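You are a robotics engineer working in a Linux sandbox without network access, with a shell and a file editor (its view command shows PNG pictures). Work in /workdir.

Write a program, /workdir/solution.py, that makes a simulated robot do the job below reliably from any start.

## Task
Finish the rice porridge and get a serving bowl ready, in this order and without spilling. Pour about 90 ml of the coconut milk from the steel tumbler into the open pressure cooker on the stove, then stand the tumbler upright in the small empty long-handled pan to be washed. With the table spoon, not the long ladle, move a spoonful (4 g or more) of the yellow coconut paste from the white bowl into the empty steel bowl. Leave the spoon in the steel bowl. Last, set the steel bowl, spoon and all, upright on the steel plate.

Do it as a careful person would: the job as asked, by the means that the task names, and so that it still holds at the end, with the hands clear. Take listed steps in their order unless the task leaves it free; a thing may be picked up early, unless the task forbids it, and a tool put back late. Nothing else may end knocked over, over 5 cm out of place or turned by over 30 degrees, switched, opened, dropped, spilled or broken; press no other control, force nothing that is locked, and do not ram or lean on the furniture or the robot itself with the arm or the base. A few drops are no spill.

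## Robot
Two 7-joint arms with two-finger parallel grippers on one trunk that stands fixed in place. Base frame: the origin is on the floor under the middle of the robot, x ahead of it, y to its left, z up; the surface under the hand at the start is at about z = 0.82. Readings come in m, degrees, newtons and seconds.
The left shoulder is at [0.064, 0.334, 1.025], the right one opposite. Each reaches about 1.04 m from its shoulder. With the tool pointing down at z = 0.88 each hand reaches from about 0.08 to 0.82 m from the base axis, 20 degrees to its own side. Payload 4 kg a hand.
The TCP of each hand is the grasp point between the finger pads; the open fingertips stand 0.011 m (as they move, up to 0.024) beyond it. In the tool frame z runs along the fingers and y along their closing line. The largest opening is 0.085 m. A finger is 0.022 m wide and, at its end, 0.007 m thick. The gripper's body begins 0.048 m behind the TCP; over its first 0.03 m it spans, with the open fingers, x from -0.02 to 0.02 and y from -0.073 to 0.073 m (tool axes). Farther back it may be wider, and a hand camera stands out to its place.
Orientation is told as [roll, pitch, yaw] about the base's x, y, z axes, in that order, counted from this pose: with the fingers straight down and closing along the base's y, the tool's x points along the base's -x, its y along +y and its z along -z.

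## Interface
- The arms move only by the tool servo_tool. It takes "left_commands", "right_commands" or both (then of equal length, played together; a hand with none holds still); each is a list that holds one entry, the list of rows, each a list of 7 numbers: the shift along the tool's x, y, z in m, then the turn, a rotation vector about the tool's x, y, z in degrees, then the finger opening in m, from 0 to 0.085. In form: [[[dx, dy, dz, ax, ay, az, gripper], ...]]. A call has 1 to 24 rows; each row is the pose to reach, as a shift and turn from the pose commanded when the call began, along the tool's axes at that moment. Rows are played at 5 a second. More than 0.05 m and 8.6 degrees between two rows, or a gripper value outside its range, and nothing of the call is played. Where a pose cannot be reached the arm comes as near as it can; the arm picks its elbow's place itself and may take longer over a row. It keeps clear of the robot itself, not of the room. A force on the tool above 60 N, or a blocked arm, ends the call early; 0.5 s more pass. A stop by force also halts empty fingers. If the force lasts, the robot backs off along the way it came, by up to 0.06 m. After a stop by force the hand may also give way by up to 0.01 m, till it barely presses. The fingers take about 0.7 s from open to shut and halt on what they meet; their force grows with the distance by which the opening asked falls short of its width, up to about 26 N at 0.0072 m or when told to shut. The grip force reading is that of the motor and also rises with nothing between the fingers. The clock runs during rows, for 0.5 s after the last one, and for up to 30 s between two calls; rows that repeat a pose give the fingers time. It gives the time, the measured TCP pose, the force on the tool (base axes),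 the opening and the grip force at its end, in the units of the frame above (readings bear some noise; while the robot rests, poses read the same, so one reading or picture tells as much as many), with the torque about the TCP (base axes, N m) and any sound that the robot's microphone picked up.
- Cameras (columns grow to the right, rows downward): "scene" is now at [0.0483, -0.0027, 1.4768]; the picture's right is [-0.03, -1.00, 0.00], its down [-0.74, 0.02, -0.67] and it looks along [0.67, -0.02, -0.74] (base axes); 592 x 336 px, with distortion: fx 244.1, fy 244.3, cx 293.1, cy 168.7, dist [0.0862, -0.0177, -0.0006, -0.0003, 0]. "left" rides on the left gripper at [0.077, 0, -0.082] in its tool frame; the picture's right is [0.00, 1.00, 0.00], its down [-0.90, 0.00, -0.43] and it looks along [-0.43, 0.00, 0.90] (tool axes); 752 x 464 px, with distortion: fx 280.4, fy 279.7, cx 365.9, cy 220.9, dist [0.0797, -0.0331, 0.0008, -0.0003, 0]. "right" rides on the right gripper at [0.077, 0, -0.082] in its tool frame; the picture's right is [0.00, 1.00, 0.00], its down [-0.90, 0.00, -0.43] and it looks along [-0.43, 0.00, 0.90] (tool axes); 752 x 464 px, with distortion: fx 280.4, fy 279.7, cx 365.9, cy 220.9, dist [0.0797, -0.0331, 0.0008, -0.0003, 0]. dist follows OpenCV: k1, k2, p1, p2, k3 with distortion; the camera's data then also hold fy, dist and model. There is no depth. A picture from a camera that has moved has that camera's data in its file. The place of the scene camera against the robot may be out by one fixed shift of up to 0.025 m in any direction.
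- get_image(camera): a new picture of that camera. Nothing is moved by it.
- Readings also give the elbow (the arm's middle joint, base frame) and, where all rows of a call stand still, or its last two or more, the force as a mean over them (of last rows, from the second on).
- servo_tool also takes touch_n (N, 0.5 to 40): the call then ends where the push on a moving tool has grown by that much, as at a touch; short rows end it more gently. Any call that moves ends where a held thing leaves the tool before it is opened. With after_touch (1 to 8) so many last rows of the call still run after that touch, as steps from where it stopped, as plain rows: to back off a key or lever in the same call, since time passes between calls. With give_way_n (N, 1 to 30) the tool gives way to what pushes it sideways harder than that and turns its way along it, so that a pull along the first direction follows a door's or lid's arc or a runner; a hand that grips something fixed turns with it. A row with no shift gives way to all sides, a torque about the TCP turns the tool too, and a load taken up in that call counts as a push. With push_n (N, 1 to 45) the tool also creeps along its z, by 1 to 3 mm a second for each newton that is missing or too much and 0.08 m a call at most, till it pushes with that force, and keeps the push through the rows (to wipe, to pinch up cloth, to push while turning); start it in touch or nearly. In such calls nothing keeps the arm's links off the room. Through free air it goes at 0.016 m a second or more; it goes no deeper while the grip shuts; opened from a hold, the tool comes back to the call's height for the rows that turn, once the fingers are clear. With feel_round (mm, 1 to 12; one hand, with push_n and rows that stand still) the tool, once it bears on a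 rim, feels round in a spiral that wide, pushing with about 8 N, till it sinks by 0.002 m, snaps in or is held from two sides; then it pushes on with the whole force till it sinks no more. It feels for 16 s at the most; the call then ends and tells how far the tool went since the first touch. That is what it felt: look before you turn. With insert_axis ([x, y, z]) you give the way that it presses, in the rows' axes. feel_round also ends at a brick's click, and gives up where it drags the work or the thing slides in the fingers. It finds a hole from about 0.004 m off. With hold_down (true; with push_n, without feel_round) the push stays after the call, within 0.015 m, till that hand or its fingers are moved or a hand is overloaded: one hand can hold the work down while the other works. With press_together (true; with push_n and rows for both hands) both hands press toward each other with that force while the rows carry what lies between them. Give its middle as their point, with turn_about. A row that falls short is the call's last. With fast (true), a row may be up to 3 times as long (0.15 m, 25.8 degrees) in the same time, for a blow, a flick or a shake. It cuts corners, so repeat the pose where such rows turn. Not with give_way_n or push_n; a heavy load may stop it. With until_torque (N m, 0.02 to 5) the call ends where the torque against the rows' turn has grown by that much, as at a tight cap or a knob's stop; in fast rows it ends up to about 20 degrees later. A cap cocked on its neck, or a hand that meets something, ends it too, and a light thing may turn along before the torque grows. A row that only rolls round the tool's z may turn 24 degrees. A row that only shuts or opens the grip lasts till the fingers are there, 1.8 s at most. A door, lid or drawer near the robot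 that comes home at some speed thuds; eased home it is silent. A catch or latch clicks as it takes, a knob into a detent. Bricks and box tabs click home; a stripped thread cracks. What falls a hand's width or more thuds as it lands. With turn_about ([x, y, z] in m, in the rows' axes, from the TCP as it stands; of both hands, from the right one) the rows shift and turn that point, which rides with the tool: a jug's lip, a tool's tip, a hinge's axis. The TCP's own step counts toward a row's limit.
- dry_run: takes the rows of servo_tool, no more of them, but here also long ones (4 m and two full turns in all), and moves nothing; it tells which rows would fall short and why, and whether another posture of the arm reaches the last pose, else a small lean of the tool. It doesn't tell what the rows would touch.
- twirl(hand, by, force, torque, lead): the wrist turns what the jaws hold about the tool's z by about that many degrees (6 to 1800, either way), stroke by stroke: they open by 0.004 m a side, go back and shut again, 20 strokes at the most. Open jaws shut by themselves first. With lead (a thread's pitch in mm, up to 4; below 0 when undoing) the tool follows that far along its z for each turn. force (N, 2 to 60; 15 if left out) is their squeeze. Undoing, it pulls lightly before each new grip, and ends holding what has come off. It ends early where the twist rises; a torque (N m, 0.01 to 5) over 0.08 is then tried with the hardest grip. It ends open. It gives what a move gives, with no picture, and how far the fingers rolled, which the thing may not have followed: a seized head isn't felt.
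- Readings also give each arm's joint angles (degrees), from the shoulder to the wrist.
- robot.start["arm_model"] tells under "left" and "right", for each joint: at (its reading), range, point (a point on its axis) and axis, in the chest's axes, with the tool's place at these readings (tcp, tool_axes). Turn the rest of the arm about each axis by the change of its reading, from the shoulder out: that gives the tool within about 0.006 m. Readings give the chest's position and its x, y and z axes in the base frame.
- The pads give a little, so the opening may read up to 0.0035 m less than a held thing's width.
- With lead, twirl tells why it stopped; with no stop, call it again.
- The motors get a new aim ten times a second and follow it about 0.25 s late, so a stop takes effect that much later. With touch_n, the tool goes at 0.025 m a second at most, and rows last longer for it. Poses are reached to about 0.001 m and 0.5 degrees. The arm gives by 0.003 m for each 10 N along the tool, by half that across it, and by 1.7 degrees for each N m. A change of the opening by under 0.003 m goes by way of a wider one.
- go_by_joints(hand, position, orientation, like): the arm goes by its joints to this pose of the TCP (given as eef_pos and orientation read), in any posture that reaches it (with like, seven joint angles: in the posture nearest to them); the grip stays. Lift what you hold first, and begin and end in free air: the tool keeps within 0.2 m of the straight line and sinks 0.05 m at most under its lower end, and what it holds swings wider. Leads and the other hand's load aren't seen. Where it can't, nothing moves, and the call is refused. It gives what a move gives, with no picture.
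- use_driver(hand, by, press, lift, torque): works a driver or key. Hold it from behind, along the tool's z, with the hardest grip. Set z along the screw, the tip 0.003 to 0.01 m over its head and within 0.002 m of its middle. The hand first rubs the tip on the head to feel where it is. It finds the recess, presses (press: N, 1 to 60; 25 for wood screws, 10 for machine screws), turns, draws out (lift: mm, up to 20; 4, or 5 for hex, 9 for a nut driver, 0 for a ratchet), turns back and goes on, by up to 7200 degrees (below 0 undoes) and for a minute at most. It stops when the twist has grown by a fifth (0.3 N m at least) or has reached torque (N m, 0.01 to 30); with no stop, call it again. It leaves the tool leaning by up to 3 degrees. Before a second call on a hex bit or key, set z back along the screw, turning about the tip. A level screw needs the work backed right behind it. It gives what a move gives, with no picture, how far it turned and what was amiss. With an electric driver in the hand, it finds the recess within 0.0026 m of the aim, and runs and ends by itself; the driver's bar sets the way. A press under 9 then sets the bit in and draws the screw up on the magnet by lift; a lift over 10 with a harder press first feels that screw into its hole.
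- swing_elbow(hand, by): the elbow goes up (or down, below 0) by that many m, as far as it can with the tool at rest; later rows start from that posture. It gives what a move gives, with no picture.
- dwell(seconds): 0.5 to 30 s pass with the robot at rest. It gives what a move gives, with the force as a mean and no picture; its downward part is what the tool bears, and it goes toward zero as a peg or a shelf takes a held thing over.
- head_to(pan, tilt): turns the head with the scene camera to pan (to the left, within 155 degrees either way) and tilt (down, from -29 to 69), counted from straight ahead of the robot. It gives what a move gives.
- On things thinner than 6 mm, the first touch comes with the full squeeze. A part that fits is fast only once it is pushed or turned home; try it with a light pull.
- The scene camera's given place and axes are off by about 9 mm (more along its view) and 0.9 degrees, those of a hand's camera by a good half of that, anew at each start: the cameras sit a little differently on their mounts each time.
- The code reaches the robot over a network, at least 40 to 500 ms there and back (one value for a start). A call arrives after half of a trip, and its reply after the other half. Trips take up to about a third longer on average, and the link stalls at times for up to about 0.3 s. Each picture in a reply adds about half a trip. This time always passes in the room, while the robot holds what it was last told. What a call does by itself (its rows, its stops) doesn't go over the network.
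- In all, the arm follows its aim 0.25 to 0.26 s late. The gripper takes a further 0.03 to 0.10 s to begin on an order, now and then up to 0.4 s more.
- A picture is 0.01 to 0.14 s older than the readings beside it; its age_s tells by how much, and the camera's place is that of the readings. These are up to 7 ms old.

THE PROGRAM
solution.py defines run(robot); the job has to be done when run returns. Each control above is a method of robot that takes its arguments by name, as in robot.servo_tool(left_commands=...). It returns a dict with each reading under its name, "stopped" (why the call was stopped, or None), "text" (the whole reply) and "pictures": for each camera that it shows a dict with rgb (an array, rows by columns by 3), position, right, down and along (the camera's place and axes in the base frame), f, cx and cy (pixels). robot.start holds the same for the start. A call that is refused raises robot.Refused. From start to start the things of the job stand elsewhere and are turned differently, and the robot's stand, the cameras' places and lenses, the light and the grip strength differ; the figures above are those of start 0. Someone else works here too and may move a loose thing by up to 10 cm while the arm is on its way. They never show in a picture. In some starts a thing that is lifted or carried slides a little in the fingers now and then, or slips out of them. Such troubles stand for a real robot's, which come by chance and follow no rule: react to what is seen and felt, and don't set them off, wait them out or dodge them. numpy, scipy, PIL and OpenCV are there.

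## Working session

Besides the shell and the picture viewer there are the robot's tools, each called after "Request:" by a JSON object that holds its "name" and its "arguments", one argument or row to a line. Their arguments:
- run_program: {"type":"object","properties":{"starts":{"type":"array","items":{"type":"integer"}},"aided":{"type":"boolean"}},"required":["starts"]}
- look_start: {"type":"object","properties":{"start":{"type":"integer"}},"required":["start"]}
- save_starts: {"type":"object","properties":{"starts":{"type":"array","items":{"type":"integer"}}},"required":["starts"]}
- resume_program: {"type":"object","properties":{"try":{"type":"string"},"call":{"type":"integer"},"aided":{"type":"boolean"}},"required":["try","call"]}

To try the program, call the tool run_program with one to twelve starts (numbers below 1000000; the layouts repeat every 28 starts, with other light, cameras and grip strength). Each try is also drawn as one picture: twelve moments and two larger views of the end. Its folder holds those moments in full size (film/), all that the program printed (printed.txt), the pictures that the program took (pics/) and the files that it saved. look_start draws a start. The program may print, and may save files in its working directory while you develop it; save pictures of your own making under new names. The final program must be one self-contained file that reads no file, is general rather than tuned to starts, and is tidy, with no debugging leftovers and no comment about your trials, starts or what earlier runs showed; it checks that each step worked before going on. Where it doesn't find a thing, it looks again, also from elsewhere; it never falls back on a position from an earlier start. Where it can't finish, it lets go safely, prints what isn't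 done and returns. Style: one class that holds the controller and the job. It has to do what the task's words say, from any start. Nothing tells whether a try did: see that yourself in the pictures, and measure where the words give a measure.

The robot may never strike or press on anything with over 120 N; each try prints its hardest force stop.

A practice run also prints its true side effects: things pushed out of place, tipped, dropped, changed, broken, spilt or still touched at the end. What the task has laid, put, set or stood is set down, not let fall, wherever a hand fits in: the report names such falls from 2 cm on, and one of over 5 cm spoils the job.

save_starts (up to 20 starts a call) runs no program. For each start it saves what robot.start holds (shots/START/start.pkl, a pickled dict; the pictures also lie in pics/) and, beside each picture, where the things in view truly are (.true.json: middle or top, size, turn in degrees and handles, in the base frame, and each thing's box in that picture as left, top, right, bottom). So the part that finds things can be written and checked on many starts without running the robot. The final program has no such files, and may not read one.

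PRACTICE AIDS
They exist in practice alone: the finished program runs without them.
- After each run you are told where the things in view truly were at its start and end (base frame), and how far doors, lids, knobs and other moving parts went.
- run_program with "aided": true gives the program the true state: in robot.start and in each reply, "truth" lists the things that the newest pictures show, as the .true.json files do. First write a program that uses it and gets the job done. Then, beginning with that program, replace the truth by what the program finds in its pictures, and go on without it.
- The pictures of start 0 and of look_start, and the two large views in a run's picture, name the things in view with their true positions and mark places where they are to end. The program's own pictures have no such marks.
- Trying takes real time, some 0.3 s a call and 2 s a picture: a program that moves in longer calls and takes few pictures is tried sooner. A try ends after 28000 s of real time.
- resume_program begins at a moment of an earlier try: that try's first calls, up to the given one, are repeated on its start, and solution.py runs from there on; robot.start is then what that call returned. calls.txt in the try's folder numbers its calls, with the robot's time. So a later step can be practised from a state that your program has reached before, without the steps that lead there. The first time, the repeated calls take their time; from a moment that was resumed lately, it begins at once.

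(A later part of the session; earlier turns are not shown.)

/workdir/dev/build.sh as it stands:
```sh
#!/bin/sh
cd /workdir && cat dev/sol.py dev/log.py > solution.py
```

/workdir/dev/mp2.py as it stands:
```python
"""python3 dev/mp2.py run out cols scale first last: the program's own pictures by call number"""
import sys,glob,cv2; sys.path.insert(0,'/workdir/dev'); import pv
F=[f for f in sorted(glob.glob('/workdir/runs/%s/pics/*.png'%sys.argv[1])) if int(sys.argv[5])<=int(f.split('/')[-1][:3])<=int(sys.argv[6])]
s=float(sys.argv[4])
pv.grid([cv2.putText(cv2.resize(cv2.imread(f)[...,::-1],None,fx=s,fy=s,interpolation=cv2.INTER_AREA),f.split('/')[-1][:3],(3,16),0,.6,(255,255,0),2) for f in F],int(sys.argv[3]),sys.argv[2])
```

View /workdir/out/a.png

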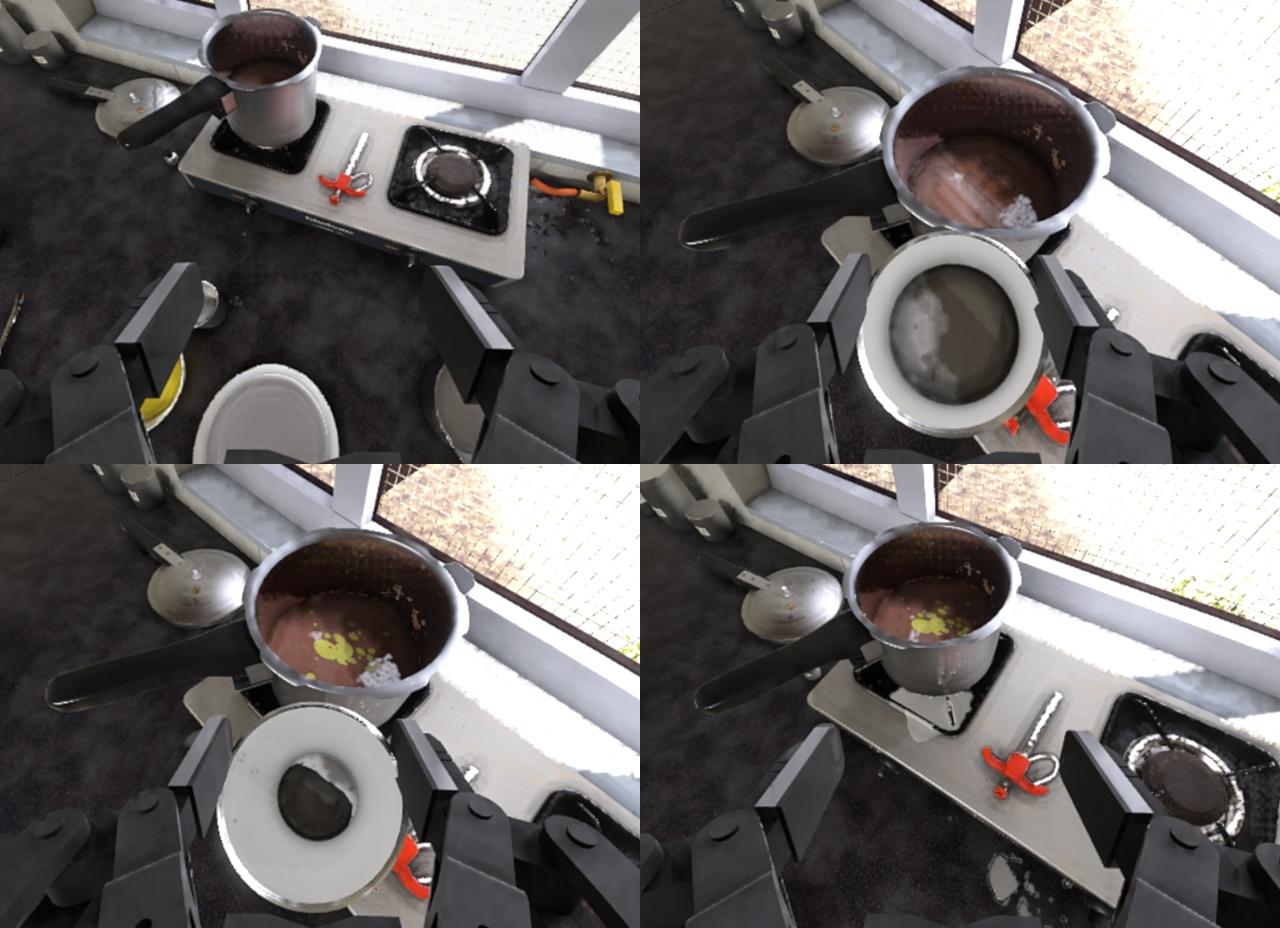

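```bash
cd /workdir && ls runs/034_start1026/pics | grep png | tr '\n' ' ' | sed 's/.png//g; s/_left//g' | cut -c150-700; python3 dev/mp2.py 034_start1026 out/a.png 4 0.42 165 260
```

```text
 084_right 087_right 096 100 108 112 122 128 133 139 143 148 151 157 163 170 189 192 197 200 204 207 212 215 219 223 229 233 237 239 243 246 249 254 257 261 264 270 275 282 286 
```

View /workdir/out/a.png

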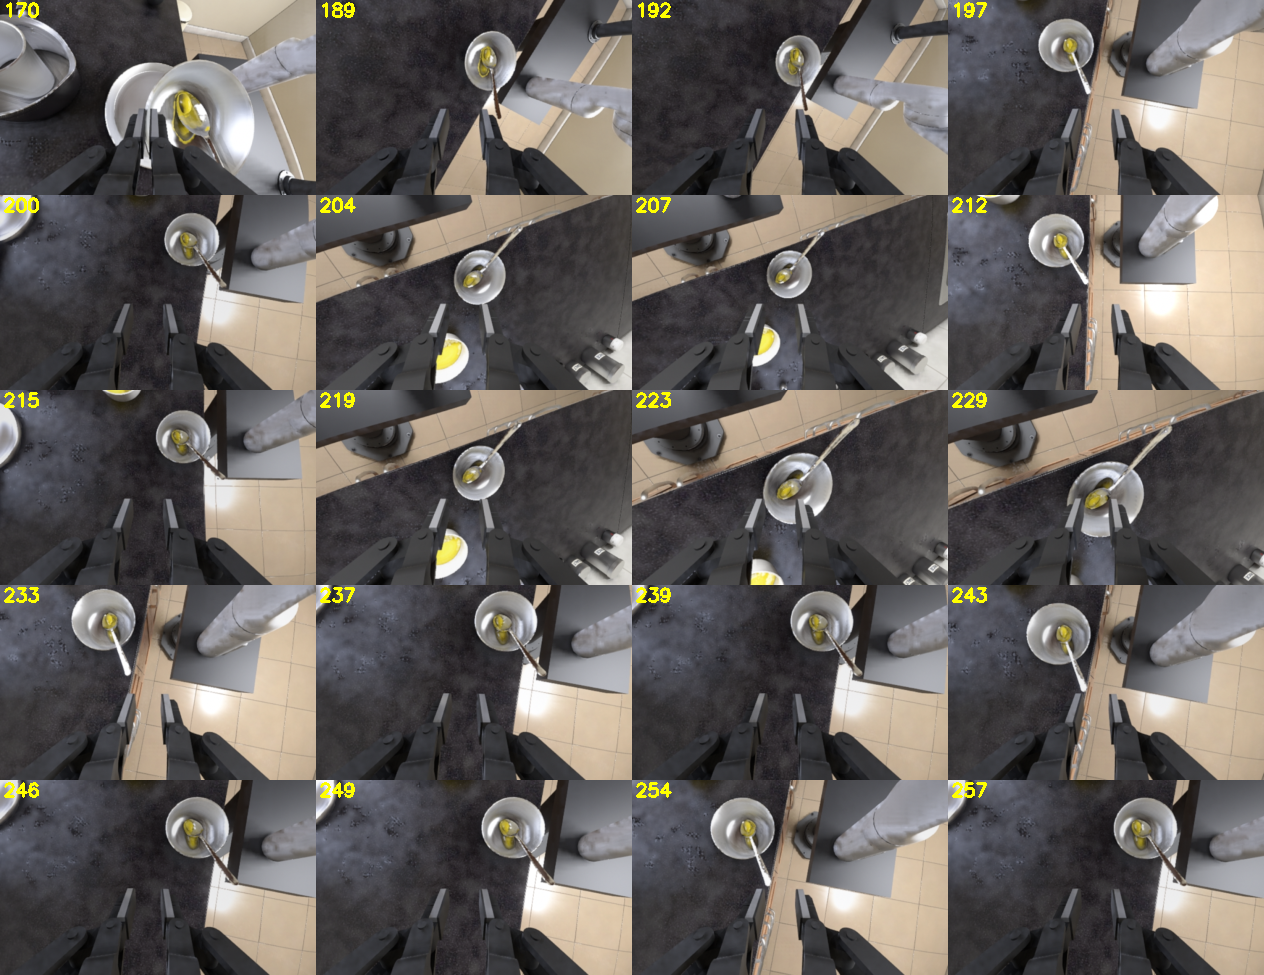

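```bash
cd /workdir && python3 dev/mp2.py 034_start1026 out/a.png 3 0.56 143 170; sh dev/build.sh
```

```text
(no output)
```

View /workdir/out/a.png

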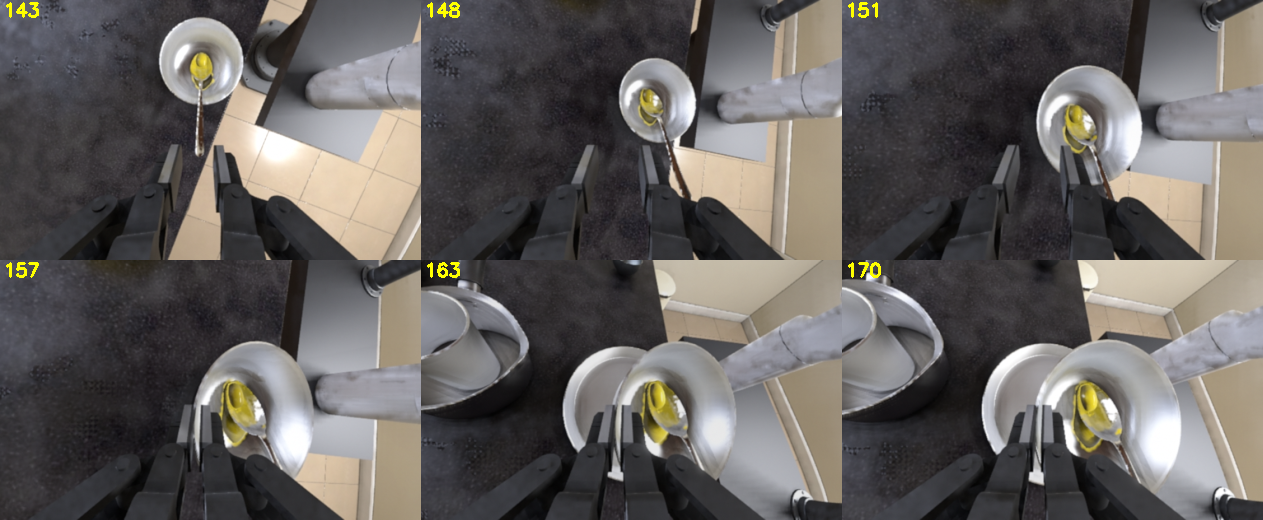

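Request:
{"name": "run_program", "arguments": {
  "starts": [1026,1018],
  "aided": true
}}

```text
start 1026: the program ran to its end; ended at 311 s after 157 calls; force stops 0; side effects: none; picture: runs/036_start1026/film.png
truly, at the start (base frame, m): tumbler of coconut milk middle [0.464, 0.041, 0.866], turned -8.0 degrees; pressure cooker middle [0.843, 0.008, 1.003], turned -90.0 degrees; milk pan middle [0.587, -0.355, 0.869], turned -90.0 degrees; spoon middle [0.369, 0.032, 0.829], turned -96.0 degrees; white bowl of coconut paste middle [0.512, 0.216, 0.85], turned 163.0 degrees; steel bowl middle [0.347, 0.406, 0.845], turned -119.0 degrees; steel plate top [0.374, -0.23, 0.821], turned -96.0 degrees; steel plate middle [0.374, -0.23, 0.83], turned -96.0 degrees; ladle middle [0.368, -0.677, 0.825], turned -89.0 degrees; right burner knob middle [0.716, -0.341, 0.873], turned to 0.0 degrees (shut 0.0, open 180.0)
truly, at the end (base frame, m): tumbler of coconut milk middle [0.588, -0.28, 0.871], turned -156.0 degrees; pressure cooker middle [0.843, 0.008, 1.003], turned -90.0 degrees; milk pan middle [0.587, -0.355, 0.869], turned -90.0 degrees; spoon middle [0.321, -0.228, 0.869], turned -19.0 degrees; white bowl of coconut paste middle [0.512, 0.216, 0.85], turned 163.0 degrees; steel bowl middle [0.374, -0.23, 0.849], turned -63.0 degrees; steel plate top [0.374, -0.23, 0.821], turned -96.0 degrees; ladle middle [0.368, -0.677, 0.825], turned -89.0 degrees; onion middle [0.48, -0.93, 0.859], turned -90.0 degrees; top left drawer unit drawer middle [0.514, 0.737, 0.708], slid to 0.0 (shut 0.0, open 0.475); right burner knob middle [0.716, -0.341, 0.873], turned to 0.0 degrees (shut 0.0, open 180.0); garlic bulb middle [0.51, -1.0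, 0.846], turned -50.0 degrees
truly, parts that move: right burner knob turns from 0 (shut) to 180 (open) degrees: 0 at the start, 0 to 0 on the way, 0 at the end; top left drawer unit drawer slides from 0 (shut) to 475 (open) mm: 0 at the start, 0 to 0 on the way, 0 at the end; left burner knob turns from 0 (shut) to 180 (open) degrees: 0 at the start, 0 to 0 on the way, 0 at the end; lighter button slides from 0 (shut) to 14 (open) mm: -0 at the start, -0 to -0 on the way, -0 at the end; right pot cupboard door turns from 0 (shut) to 108 (open) degrees: 0 at the start, 0 to 0 on the way, 0 at the end; left pot cupboard door turns from 0 (shut) to 108 (open) degrees: 0 at the start, 0 to 0 on the way, 0 at the end; second left drawer unit drawer slides from 0 (shut) to 475 (open) mm: 0 at the start, 0 to 0 on the way, 0 at the end
Poured 95 ml of coconut milk.
Moved about 10 g of coconut paste.
The job is done.

start 1018: the program ran to its end; ended at 311 s after 148 calls; force stops 0; side effects: none; picture: runs/036_start1018/film.png
truly, at the start (base frame, m): tumbler of coconut milk middle [0.695, 0.021, 0.866], turned -100.0 degrees; pressure cooker middle [0.893, -0.042, 1.003], turned -90.0 degrees; milk pan middle [0.499, -0.421, 0.869], turned -166.0 degrees; spoon middle [0.35, 0.249, 0.829], turned 80.0 degrees; white bowl of coconut paste middle [0.393, 0.003, 0.85], turned -175.0 degrees; steel bowl middle [0.571, 0.25, 0.845], turned 119.0 degrees; steel plate top [0.45, -0.19, 0.821], turned -90.0 degrees; steel plate middle [0.45, -0.19, 0.83], turned -90.0 degrees
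truly, at the end (base frame, m): tumbler of coconut milk middle [0.574, -0.407, 0.871], turned 166.0 degrees; pressure cooker middle [0.893, -0.042, 1.003], turned -90.0 degrees; milk pan middle [0.499, -0.421, 0.869], turned -166.0 degrees; spoon middle [0.395, -0.183, 0.87], turned -9.0 degrees; white bowl of coconut paste middle [0.393, 0.003, 0.85], turned -175.0 degrees; steel bowl middle [0.449, -0.191, 0.849], turned 70.0 degrees; steel plate top [0.45, -0.19, 0.821], turned -90.0 degrees; ladle middle [0.418, -0.727, 0.825], turned -89.0 degrees; top left drawer unit drawer middle [0.564, 0.687, 0.708], slid to 0.0 (shut 0.0, open 0.475); onion middle [0.53, -0.98, 0.859], turned -90.0 degrees; right burner knob middle [0.766, -0.391, 0.873], turned to 0.0 degrees (shut 0.0, open 180.0)
truly, parts that move: top left drawer unit drawer slides from 0 (shut) to 475 (open) mm: 0 at the start, 0 to 0 on the way, 0 at the end; right burner knob turns from 0 (shut) to 180 (open) degrees: 0 at the start, 0 to 0 on the way, 0 at the end; left burner knob turns from 0 (shut) to 180 (open) degrees: 0 at the start, 0 to 0 on the way, 0 at the end; lighter button slides from 0 (shut) to 14 (open) mm: -0 at the start, -0 to -0 on the way, -0 at the end; left pot cupboard door turns from 0 (shut) to 108 (open) degrees: 0 at the start, 0 to 0 on the way, 0 at the end; right pot cupboard door turns from 0 (shut) to 108 (open) degrees: 0 at the start, 0 to 0 on the way, 0 at the end
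Poured 88 ml of coconut milk.
Moved about 17 g of coconut paste.
The job is done.
```

```bash
cd /workdir && cp dev/final_v7.py solution.py && wc -l solution.py && ls runs | tail -40 && ls dev
```

```text
1058 solution.py
028_start1008
028_start1009
028_start1010
028_start1011
028_start1012
028_start1013
028_start1014
028_start1015
028_start1016
028_start1017
029_start1017
030_start1017
031_start1017
032_start100
032_start101
032_start102
032_start103
032_start104
032_start105
033_start106
033_start107
033_start108
033_start109
033_start110
033_start111
034_start1018
034_start1019
034_start1020
034_start1021
034_start1022
034_start1023
034_start1024
034_start1025
034_start1026
034_start1027
034_start1028
034_start1029
035_start1020
036_start1018
036_start1026
arm.py
ba.py
base.py
br.py
build.sh
cam.py
core.py
dat.py
drop.py
e1.py
e2.py
e3.py
e4.py
e5.py
e6.py
e7.py
e8.py
e9.py
ends.py
final.sh
final_v6.py
final_v7.py
inject.py
inject2.py
inject3.py
joints.py
kin.py
kk.sh
ksim.py
log.py
meas.py
mont.py
mp.py
mp2.py
off.py
plan_test.py
pv.py
rec.py
sol.py
sol_v1.py
sol_v2.py
sol_v3.py
sol_v4.py
sol_v5.py
sol_v6.py
sol_v7.py
sv.py
t1.py
t10.py
t11.py
t12.py
t13.py
t14.py
t15.py
t16.py
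t17.py
t18.py
t19.py
t2.py
t20.py
t21.py
t22.py
t23.py
t24.py
t25.py
t26.py
t27.py
t28.py
t29.py
t3.py
t30.py
t31.py
t32.py
t33.py
t4.py
t5.py
t6.py
t7.py
t8.py
t9.py
tip.py
vis.py
weigh.py
```

```bash
cd /workdir && sed -n 1,420p dev/sol.py
```

```text
"""Pours coconut milk into the cooker, then gets a serving bowl with coconut paste ready.

Lengths are in metres, angles in degrees. A pose is a 4 x 4 matrix. The pose of a thing has its
origin under the thing's middle, on the level that it stands on, and its z pointing up.
"""
import heapq
import itertools
from types import SimpleNamespace

import cv2
import numpy as np
from numpy.linalg import inv, norm
from scipy.optimize import brentq, least_squares
from scipy.spatial.transform import Rotation

X, Y, Z = np.eye(3)


# ---------------------------------------------------------------- geometry

def shift(offset):
    pose = np.tile(np.eye(4), np.shape(offset)[:-1] + (1, 1))
    pose[..., :3, 3] = offset
    return pose


def turn(axis, degrees=1.0):
    rotation = np.multiply(axis, degrees)
    pose = shift(0 * rotation)
    pose[..., :3, :3] = Rotation.from_rotvec(rotation, degrees=True).as_matrix()
    return pose


def aim(point, heading, pitch):
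    """A tool pose with the camera on top and the fingers raised from straight down toward the heading."""
    return shift(point) @ turn(Z, heading) @ turn(Y, -pitch) @ turn(X, 180)


def place(pose, points):
    offset = pose[:, None, :3, 3] if pose.ndim == 3 else pose[:3, 3]
    return points @ np.swapaxes(pose[..., :3, :3], -1, -2) + offset


def bearing(direction):
    return np.degrees(np.arctan2(direction[1], direction[0]))


def upright(pose, height):
    return shift([*pose[:2, 3], height]) @ turn(Z, bearing(pose[:3, 0]))


def between(a, b):
    """The shift and the rotation vector that lead from pose a to pose b, in the axes of a."""
    step = inv(a) @ b
    return step[..., :3, 3], Rotation.from_matrix(step[..., :3, :3]).as_rotvec(degrees=True)


def along(path, pace=1.0):
    """The length of a path in rows, and a function that gives the poses at any fractions of that length."""
    path = np.array(path)
    offsets, rotations = between(path[:-1], path[1:])
    lengths = np.maximum(norm(offsets, axis=1) / 0.045, norm(rotations, axis=1) / 8) + 1e-6
    marks = np.r_[0, np.cumsum(lengths)] / lengths.sum()

    def poses_at(fractions):
        steps = np.interp(fractions, marks, np.arange(len(path)))
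        k = np.minimum(steps.astype(int), len(lengths) - 1)
        part = (steps - k)[:, None]
        return path[k] @ shift(offsets[k] * part) @ turn(rotations[k], part)

    return lengths.sum() / pace, poses_at


def ways(start, goal):
    """Ways up, across and down to a goal: at several heights, drawn back or not, turning either way round."""
    lowest = min(start[2, 3], goal[2, 3])
    heights = {max(lowest, height) for height in (0, 0.98, 1.06, 1.14, 1.2)}
    for out, back, height, round_about in itertools.product((0, 0.12), (0, 0.12), heights, (0, 180)):
        ends = [shift(-pull * X) @ pose for pull, pose in ((out, start), (back, goal))]
        tops = [shift(max(0, height - pose[2, 3]) * Z) @ pose for pose in ends]
        offset, rotation = between(*tops)
        if not round_about or norm(rotation) > 120:
            middle = tops[0] @ shift(offset / 2) @ turn(rotation / 2)
            middle[:3, :3] = (turn(Z, round_about) @ middle)[:3, :3]
            yield [ends[0], tops[0], middle, tops[1], ends[1], goal]


def circle(radius, height=0.0, count=120):
    angle = np.linspace(0, 2 * np.pi, count + 1)
    return np.c_[radius * np.cos(angle), radius * np.sin(angle), 0 * angle + height]


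def spaced(corners, count):
    """Evenly spaced points along a line through the corners."""
    corners = np.asarray(corners)
    marks = np.r_[0, np.cumsum(norm(np.diff(corners, axis=0), axis=1))]
    return np.transpose([np.interp(np.linspace(0, marks[-1], count), marks, values) for values in corners.T])


def box(low, high):
    """Points that fill a box, at most 2 cm apart."""
    axes = [np.linspace(a, b, int(np.ceil((b - a) / 0.02)) + 1) for a, b in zip(low, high)]
    return np.array(list(itertools.product(*axes)))


def capsule_distance(points, start, end, radius, low, top):
    """Distance from a body that lies within a radius of a level line, between two heights."""
    line, flat = (end - start)[:2], points[..., :2] - start[:2]
    part = np.clip(flat @ line / (line @ line + 1e-9), 0, 1)
    aside = norm(flat - part[..., None] * line, axis=-1) - radius
    over = np.maximum(points[..., 2] - top, low - points[..., 2])
    return np.where((aside > 0) & (over > 0), np.hypot(aside, over), np.maximum(aside, over))


# ---------------------------------------------------------------- the robot's shape

SIDE = {"left": 1, "right": -1}
EASY_POSTURE = [-35, 30, 0, 50, 0, 90, 0]  # joint angles that leave every joint room both ways
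HAND_BODY = np.vstack([box([-0.058, -0.03, -0.122], [-0.03, 0.03, -0.085]),
                       box([0.02, -0.025, -0.12], [0.1, 0.025, -0.08]),
                       box([0.04, -0.045, -0.19], [0.09, 0.045, -0.15]),
                       *(circle(0.045, -back, 12) for back in np.arange(0.1, 0.34, 0.03))])


def finger_parts(width):
    """Pads, links, knuckles and palm as sets of points in the tool's frame."""
    half, tip = width / 2, 0.024 - 0.013 * (width / 0.085) ** 2
    pad = box([-0.011, half, tip - 0.038], [0.011, half + 0.01, tip])
    link = box([-0.014, half, tip - 0.062], [0.014, half + 0.02, tip - 0.038])
    knuckle = np.vstack([box([-0.02, half, tip - 0.06], [0.02, half + 0.03, tip - 0.055]),
                         box([-0.02, 0, -0.08], [0.02, 0.06, -0.075])])
    palm = box([-0.02, -0.04, -0.08], [0.02, 0.04, -0.048])
    return [part * [1, side, 1] for part in (pad, link, knuckle) for side in (1, -1)] + [palm]


def resting(hand):
    """A tool pose high up and out at the hand's own side."""
    return aim([0.53, 0.65 * SIDE[hand], 1.12], 35 * SIDE[hand], 10)


def follow(arm, angles, paths):
    """How the joints move along paths (in the chest's frame), if they move as little as they can.

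    Returns the joint angles, the elbow's place and how far the tool falls short, for each path and each of its poses.
    """
    tool = shift(arm["tcp"])
    tool[:3, :3] = np.transpose(arm["tool_axes"])
    limits, damping = np.transpose(arm["range"]), 2e-4
    angles, track = np.tile(angles, (len(paths), 1)), []
    for goals in paths.swapaxes(0, 1):
        pose, points, axes = np.eye(4), [], []
        for point, axis, change in zip(np.array(arm["point"]), np.array(arm["axis"]), (angles - arm["at"]).T):
            pose = pose @ shift(point) @ turn(np.outer(change, axis)) @ shift(-point)
            points.append(pose[:, :3, :3] @ point + pose[:, :3, 3])
            axes.append(pose[:, :3, :3] @ axis)
        pose, points, axes = pose @ tool, np.stack(points, axis=1), np.stack(axes, axis=1)
        effect = np.dstack([np.cross(axes, pose[:, None, :3, 3] - points), 0.3 * axes])
        rotation = Rotation.from_matrix(goals[:, :3, :3] @ pose[:, :3, :3].swapaxes(1, 2)).as_rotvec()
        missing = np.c_[(goals - pose)[:, :3, 3], 0.3 * rotation][..., None]
        for _ in range(3):  # joints that come to their end drop out
            push = np.linalg.solve(effect.swapaxes(1, 2) @ effect + damping * np.eye(6), missing)
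            wanted = angles + np.degrees(effect @ push)[..., 0]
            effect = effect * (wanted == wanted.clip(*limits))[..., None]
        angles = wanted.clip(*limits)
        track.append((angles, points[:, 3], damping * norm(push[..., 0], axis=1)))
    return [np.stack(part, axis=1) for part in zip(*track)]


# ---------------------------------------------------------------- the things' shapes

RIMS = {  # radius of the rim and its height
    "white bowl": (0.066, 0.058), "steel bowl": (0.066, 0.051), "pan": (0.069, 0.070),
    "plate": (0.104, 0.018), "tumbler": (0.0358, 0.091), "cooker": (0.09, 0.251)}
HANDLES = {  # one edge of the handle, which lies along the thing's x
    "pan": spaced([[0.09, 0.011, 0.07], [0.19, 0.016, 0.09], [0.213, 0.01, 0.094]], 30),
    "cooker": spaced([[0.12, 0.019, 0.235], [0.27, 0.018, 0.235]], 30)}
SPOON_EDGE = np.array([
    [-94, 0, 2], [-92, 4, 2], [-86, 6, 2], [-70, 6, 2.5], [-50, 5, 5], [-20, 4, 11], [0, 3.3, 13.5],
    [25, 3, 17], [34, 5, 14.5], [38, 11.5, 13.5], [45, 16.8, 13], [53, 19.6, 13], [62, 20.3, 12.5],
    [72, 18.7, 12.5], [81, 15.2, 12], [88, 10.8, 12], [93, 5.5, 12], [95, 0, 12]]) / 1000
SPOON = spaced(np.r_[SPOON_EDGE * [1, -1, 1], SPOON_EDGE[-2::-1]], 200)
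SPOON_HANDLE = spaced(SPOON_EDGE[2:6], 24)
SPOON_BOWL = SPOON[SPOON[:, 0] > 0.034]
SPOON_STEM = np.roll(SPOON[:-1], 100, axis=0)[np.roll(SPOON[:-1, 0], 100) <= 0.034]
OUTLINES = {**{name: circle(*rim) for name, rim in RIMS.items()}, "spoon": SPOON}
IN_HAND = {  # the outline from close by, and how far the thing may slide and turn in the fingers
    "tumbler": (np.vstack([circle(0.036, 0.091), circle(0.0336, 0.091)]), [0.012, 0.003, 0.015, 0, 0, 0]),
    "spoon": (SPOON, [0.015, 0.002, 0, 0, 15, 0]),
    "steel bowl": (OUTLINES["steel bowl"], [0.012, 0.003, 0.012, 0, 15, 0])}
BODIES = {  # convex parts of the things that are carried
    "tumbler": [np.vstack([circle(0.027 + 0.1 * height, height, 16) for height in (0, 0.03, 0.06, 0.092)])],
    "steel bowl": [np.vstack([circle(0.04, 0, 16), circle(0.057, 0.02, 24), circle(0.066, 0.051, 24)])],
    "spoon": [SPOON_STEM[::6], np.vstack([SPOON_BOWL[::4], [0.063, 0, 0]])]}
TUMBLER_DEPTH = 0.089


def inner_radius(depth):
    """Of the tumbler, at a depth under its rim."""
    return 0.0337 - 0.083 * depth


def millilitres(depth=0.0, tilt=0.0):
    """What the tumbler holds up to a depth under its rim or, when it is tilted, up to its lip."""
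    depths, thickness = np.linspace(depth, TUMBLER_DEPTH, 300, retstep=True)
    radius = inner_radius(depths)
    dry = np.clip((inner_radius(0) - depths / np.tan(np.radians(tilt))) / radius, -1, 1) if tilt else -1
    return 1e6 * thickness * np.sum(radius**2 * (np.arccos(dry) - dry * np.sqrt(1 - dry**2)))


def tilt_holding(volume):
    """The tilt at which so many millilitres stand level with the tumbler's lip."""
    return brentq(lambda tilt: millilitres(tilt=tilt) - np.clip(volume, 15, 240), 1, 89)


def spoon_at(ahead, height, slope):
    """The spoon with its tip so far ahead of a bowl's middle and so high over its foot, sloping tip down."""
    return shift([ahead, 0, height]) @ turn(Y, slope) @ shift([-0.094, 0, -0.013])


# ---------------------------------------------------------------- pictures

def pixels(view, points):
    local = place(inv(view.pose), points)
    return local[..., :2] / np.maximum(local[..., 2:], 1e-3) * np.diag(view.lens)[:2] + view.lens[:2, 2]


def on_level(view, spots, height):
    """Where the lines of sight through these pixels meet a level plane."""
    rays = np.c_[spots, np.ones(len(spots))] @ (view.pose[:3, :3] @ inv(view.lens)).T
    return view.pose[:3, 3] + rays * ((height - view.pose[2, 3]) / rays[:, 2:])


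def make_view(picture, mount):
    """The picture without its distortion. Its mask `free` is 1 where it shows the room."""
    lens = np.array([[picture["f"], 0, picture["cx"]], [0, picture["fy"], picture["cy"]], [0, 0, 1]])
    height, width = picture["rgb"].shape[:2]
    table = cv2.initUndistortRectifyMap(lens, np.array(picture["dist"], float), None, lens, (width, height), cv2.CV_32FC1)
    rgb = cv2.remap(picture["rgb"].astype(np.float32), *table, cv2.INTER_CUBIC, borderMode=cv2.BORDER_REPLICATE).clip(0, 255)
    given = shift(picture["position"])
    given[:3, :3] = Rotation.from_matrix(np.transpose([picture[axis] for axis in ("right", "down", "along")])).as_matrix()
    yellow = (rgb[..., :2].min(axis=2) - rgb[..., 2]) / (rgb.max(axis=2) + 20)
    free = cv2.erode(cv2.remap(np.ones((height, width), np.uint8), *table, cv2.INTER_NEAREST), np.ones((5, 5)))
    return SimpleNamespace(shade=np.log(rgb + 20), yellow=yellow, free=free, lens=lens, given=given, pose=given @ mount)


def without(view, parts):
    """The view with these convex bodies masked out."""
    hidden = np.zeros_like(view.free)
    for part in parts:
        cv2.fillConvexPoly(hidden, cv2.convexHull(pixels(view, part).astype(np.int32)), 1)
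    return SimpleNamespace(**{**vars(view), "free": view.free & (1 - cv2.dilate(hidden, np.ones((15, 15))))})


def from_above(view, image, corner, cell, size):
    """The image laid on the level plane through the corner: columns go along x, rows along y."""
    plane = np.r_[np.c_[X * cell, Y * cell, corner], [Z]]
    warp = view.lens @ (inv(view.pose) @ plane)[:3]
    laid = cv2.warpPerspective(image, warp, size, flags=cv2.INTER_LINEAR | cv2.WARP_INVERSE_MAP)
    ahead = warp[2, 0] * np.arange(size[0]) + (warp[2, 1] * np.arange(size[1]) + warp[2, 2])[:, None] > 0
    return laid * ahead


def grain_matches(views, counter):
    """For each two views, the pixels at which both show the same patches of the counter."""
    corner, cell, size, half, reach = np.array([0.2, -0.85, counter]), 0.0015, (430, 1130), 16, 16
    wide = half + reach
    maps = []
    for view in views:
        shade = from_above(view, view.shade.mean(axis=2), corner, cell, size)
        grain = np.tanh((cv2.GaussianBlur(shade, (0, 0), 1) - cv2.GaussianBlur(shade, (0, 0), 5)) / 0.08)
        maps.append((view, grain, cv2.erode(from_above(view, view.free, corner, cell, size), np.ones((2 * half + 1,) * 2))))
    pairs = []
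    for (a, grain_a, free_a), (b, grain_b, free_b) in itertools.combinations(maps, 2):
        found = []
        for col, row in itertools.product(*(range(wide, length - wide, 24) for length in size)):
            if free_a[row, col] and free_b[row, col]:
                fit = cv2.matchTemplate(grain_b[row - wide:row + wide + 1, col - wide:col + wide + 1],
                                        grain_a[row - half:row + half + 1, col - half:col + half + 1], cv2.TM_CCOEFF_NORMED)
                _, best, _, (x, y) = cv2.minMaxLoc(fit[1:-1, 1:-1])
                before, after = np.array([fit[y + 1, x], fit[y, x + 1]]), np.array([fit[y + 1, x + 2], fit[y + 2, x + 1]])
                bend = 2 * best - before - after
                if best > max(0.6, *before, *after) and bend.min() > 0.02:
                    off = np.array([x, y]) + 1 - reach + (after - before) / (2 * bend)
                    found.append([[col, row, 0], [col + off[0], row + off[1], 0]])
        if len(found) > 3:
            points = corner + np.array(found) * cell
            pairs.append((a, b, pixels(a, points[:, 0]), pixels(b, points[:, 1])))
    return pairs


def edge_map(views, corner, cell, size):
    """Summed over the views: the edges on a level plane, by their doubled angle, and how often it is seen."""
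    total = np.zeros((size[1], size[0], 3), np.float32)
    for view in views:
        fine = from_above(view, view.shade.mean(axis=2), corner - (X + Y) * cell / 3, cell / 3, (3 * size[0], 3 * size[1]))
        dy, dx = np.gradient(cv2.GaussianBlur(cv2.resize(fine, size, interpolation=cv2.INTER_AREA), (0, 0), 0.7))
        free = from_above(view, view.free, corner, cell, size)
        weight = free / (dx**2 + dy**2 + 0.06**2)
        total += np.dstack([(dx**2 - dy**2) * weight, 2 * dx * dy * weight, free])
    return total


def match_map(edges, outline, cell):
    """For each cell of an edge map, how much of the outline is found around it, from 0 to 1."""
    half = int(abs(outline[:, :2]).max() / cell) + 3
    angle = np.radians(2 * bearing(np.diff(outline, axis=0).T))
    col, row = np.round((outline[1:] + outline[:-1])[:, :2].T / 2 / cell).astype(int) + half
    kernel = np.zeros((2 * half + 1, 2 * half + 1, 3), np.float32)
    np.add.at(kernel, (row, col), np.c_[-np.cos(angle), -np.sin(angle), 0 * angle + 1] / len(angle))
    kernel = cv2.GaussianBlur(kernel, (0, 0), 0.7)
    a, b, seen = (cv2.filter2D(edges[..., k], -1, kernel[..., k], borderType=cv2.BORDER_CONSTANT) for k in range(3))
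    return np.maximum(a + b, 0) / np.maximum(seen + 0.1, 0.5 + 0.15 * edges[..., 2].max())


def rate(views, outlines, gap=1.0):
    """For each outline, how much more the colour changes across it than along it."""
    edge = seen = 0
    for view in views:
        spots = pixels(view, outlines).astype(np.float32)
        step = np.diff(spots, axis=1)
        middle, forward = spots[:, :-1] + step / 2, gap * step / (norm(step, axis=2, keepdims=True) + 1e-6)
        shade = cv2.GaussianBlur(view.shade, (0, 0), 0.6 * gap)
        changes = []
        for offset in (forward[..., ::-1] * np.float32([1, -1]), forward):
            sides = [cv2.remap(shade, middle + side, None, cv2.INTER_LINEAR) for side in (offset, -offset)]
            change = np.maximum.reduce(cv2.split(cv2.absdiff(*sides)))
            changes.append(change / (change + 0.2))
        free = cv2.remap(view.free, middle, None, cv2.INTER_NEAREST)
        edge += np.mean(free * (changes[0] - changes[1]), axis=1)
        seen += free.mean(axis=1)
    return edge / (seen + 0.1)


def rate_thrice(views, outlines, gap=1.0):
    """For each outline, the rating that at least three of the views give it."""
    return np.sort([rate([view], outlines, gap) for view in views], axis=0)[-3]


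def rate_handle(views, poses, edge, gap=1.5):
    """The contrast of a handle at each pose. Both its edge and the mirror image of that have to show."""
    return np.minimum(*(rate(views, place(poses, edge * [1, side, 1]), gap) for side in (1, -1)))


def settle(views, outline, pose, spans, pivot=(0, 0, 0)):
    """The pose that fits the outline best, and its rating. Spans limit the shift and the turn about the pivot."""
    count = min(41, int(2400 ** (1 / np.count_nonzero(spans))) // 2 * 2 + 1)
    grid = np.array(list(itertools.product(*[np.linspace(-1, 1, count) if span else [0] for span in spans])))
    middle = np.zeros(6)
    for part, gap in ((1, 3), (0.4, 1.5), (0.15, 1)):
        tried = middle + part * grid
        poses = pose @ shift(pivot + (tried * spans)[:, :3]) @ turn((tried * spans)[:, 3:]) @ inv(shift(pivot))
        ratings = rate(views, place(poses, outline), gap)
        best = np.argmax(ratings - 0.02 * norm(tried, axis=1))
        middle = tried[best]
    return poses[best], ratings[best]


def yellow_share(views, rim):
    """How much of the opening within a rim looks yellow."""
    yellow = seen = 0
    for view in views:
        if rim[:, 2].max() < view.pose[2, 3] and (place(inv(view.pose), rim)[:, 2] > 0.02).all():
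            inside = cv2.fillConvexPoly(np.zeros_like(view.free), pixels(view, rim).astype(np.int32), 1) & view.free
            yellow, seen = yellow + np.sum(inside & (view.yellow > 0.3)), seen + inside.sum()
    return yellow / (seen + 1)


# ---------------------------------------------------------------- the job

MILK_ML, PASTE_G = 90, 4
LIP_LAG = 2.8  # the milk stands a little over the lip before it runs, which takes this much more tilt
HAND = {"tumbler": "right", "spoon": "left", "steel bowl": "left"}
OPENING = {"tumbler": 0.085, "spoon": 0.024, "steel bowl": 0.03}
WIDTH = {"tumbler": (0.055, 0.073), "spoon": (0.004, 0.016), "steel bowl": (0.0015, 0.009)}
HEADINGS = range(0, 360, 10)
SCAN = [(0.46, 0.3, 1.18, 0, 24), (0.5, 0.16, 1.18, 65, 28),  # x, y, z, heading and pitch of the left hand
        (0.57, 0.17, 1.26, -20, 52), (0.44, 0.34, 1.15, -70, 35)]


class Cook:
    """Moves the arms, keeps track of where the things are, and does the job."""

    def __init__(self, robot):
        self.robot = robot
        self.readings = dict(robot.start)
        self.opening = {hand: 0.085 for hand in SIDE}
        self.mount = {hand: np.eye(4) for hand in SIDE}  # corrects the given pose of the hand's camera
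        self.scan_shift = {hand: itertools.cycle((0, 0.08, 0.04)) for hand in SIDE}
        self.counter = 0.82
        self.places = {}  # poses of the things, as last seen or left
        self.first_places = []  # where the things stood before the job began
        self.held = {}  # poses in the tool's frame: the gripped thing, then what rides in it
        self.first_grip = None  # how the gripped thing sat in the fingers when it was picked up
        self.fallen = set()  # what got away from the fingers, and may lie anyhow
        self.milk = self.milk_to_keep = None  # millilitres in the tumbler
        self.spoon_laid = False

    # ---- moving

    def call(self, control, **arguments):
        reply = getattr(self.robot, control)(**arguments)
        self.readings.update(reply)
        return reply

    def tool(self, hand):
        pose = shift(self.readings[hand + "_eef_pos"])
        pose[:3, :3] = Rotation.from_euler("xyz", self.readings[hand + "_orientation"], degrees=True).as_matrix()
        return pose @ turn(Y, 180)

    def load(self, hand):
        """The name of the thing that this hand grips, if any."""
        return next((name for name in self.held if HAND[name] == hand), None)

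    def carrying(self, hand, poses):
        """The tool poses that put the gripped thing at these poses. An empty hand stands for itself."""
        return np.array(poses) @ inv(self.held.get(self.load(hand), np.eye(4)))

    def rows(self, hand, poses):
        steps = np.hstack(between(self.tool(hand), poses)).tolist()
        return {hand + "_commands": [[[*step, self.opening[hand]] for step in steps]]}
```

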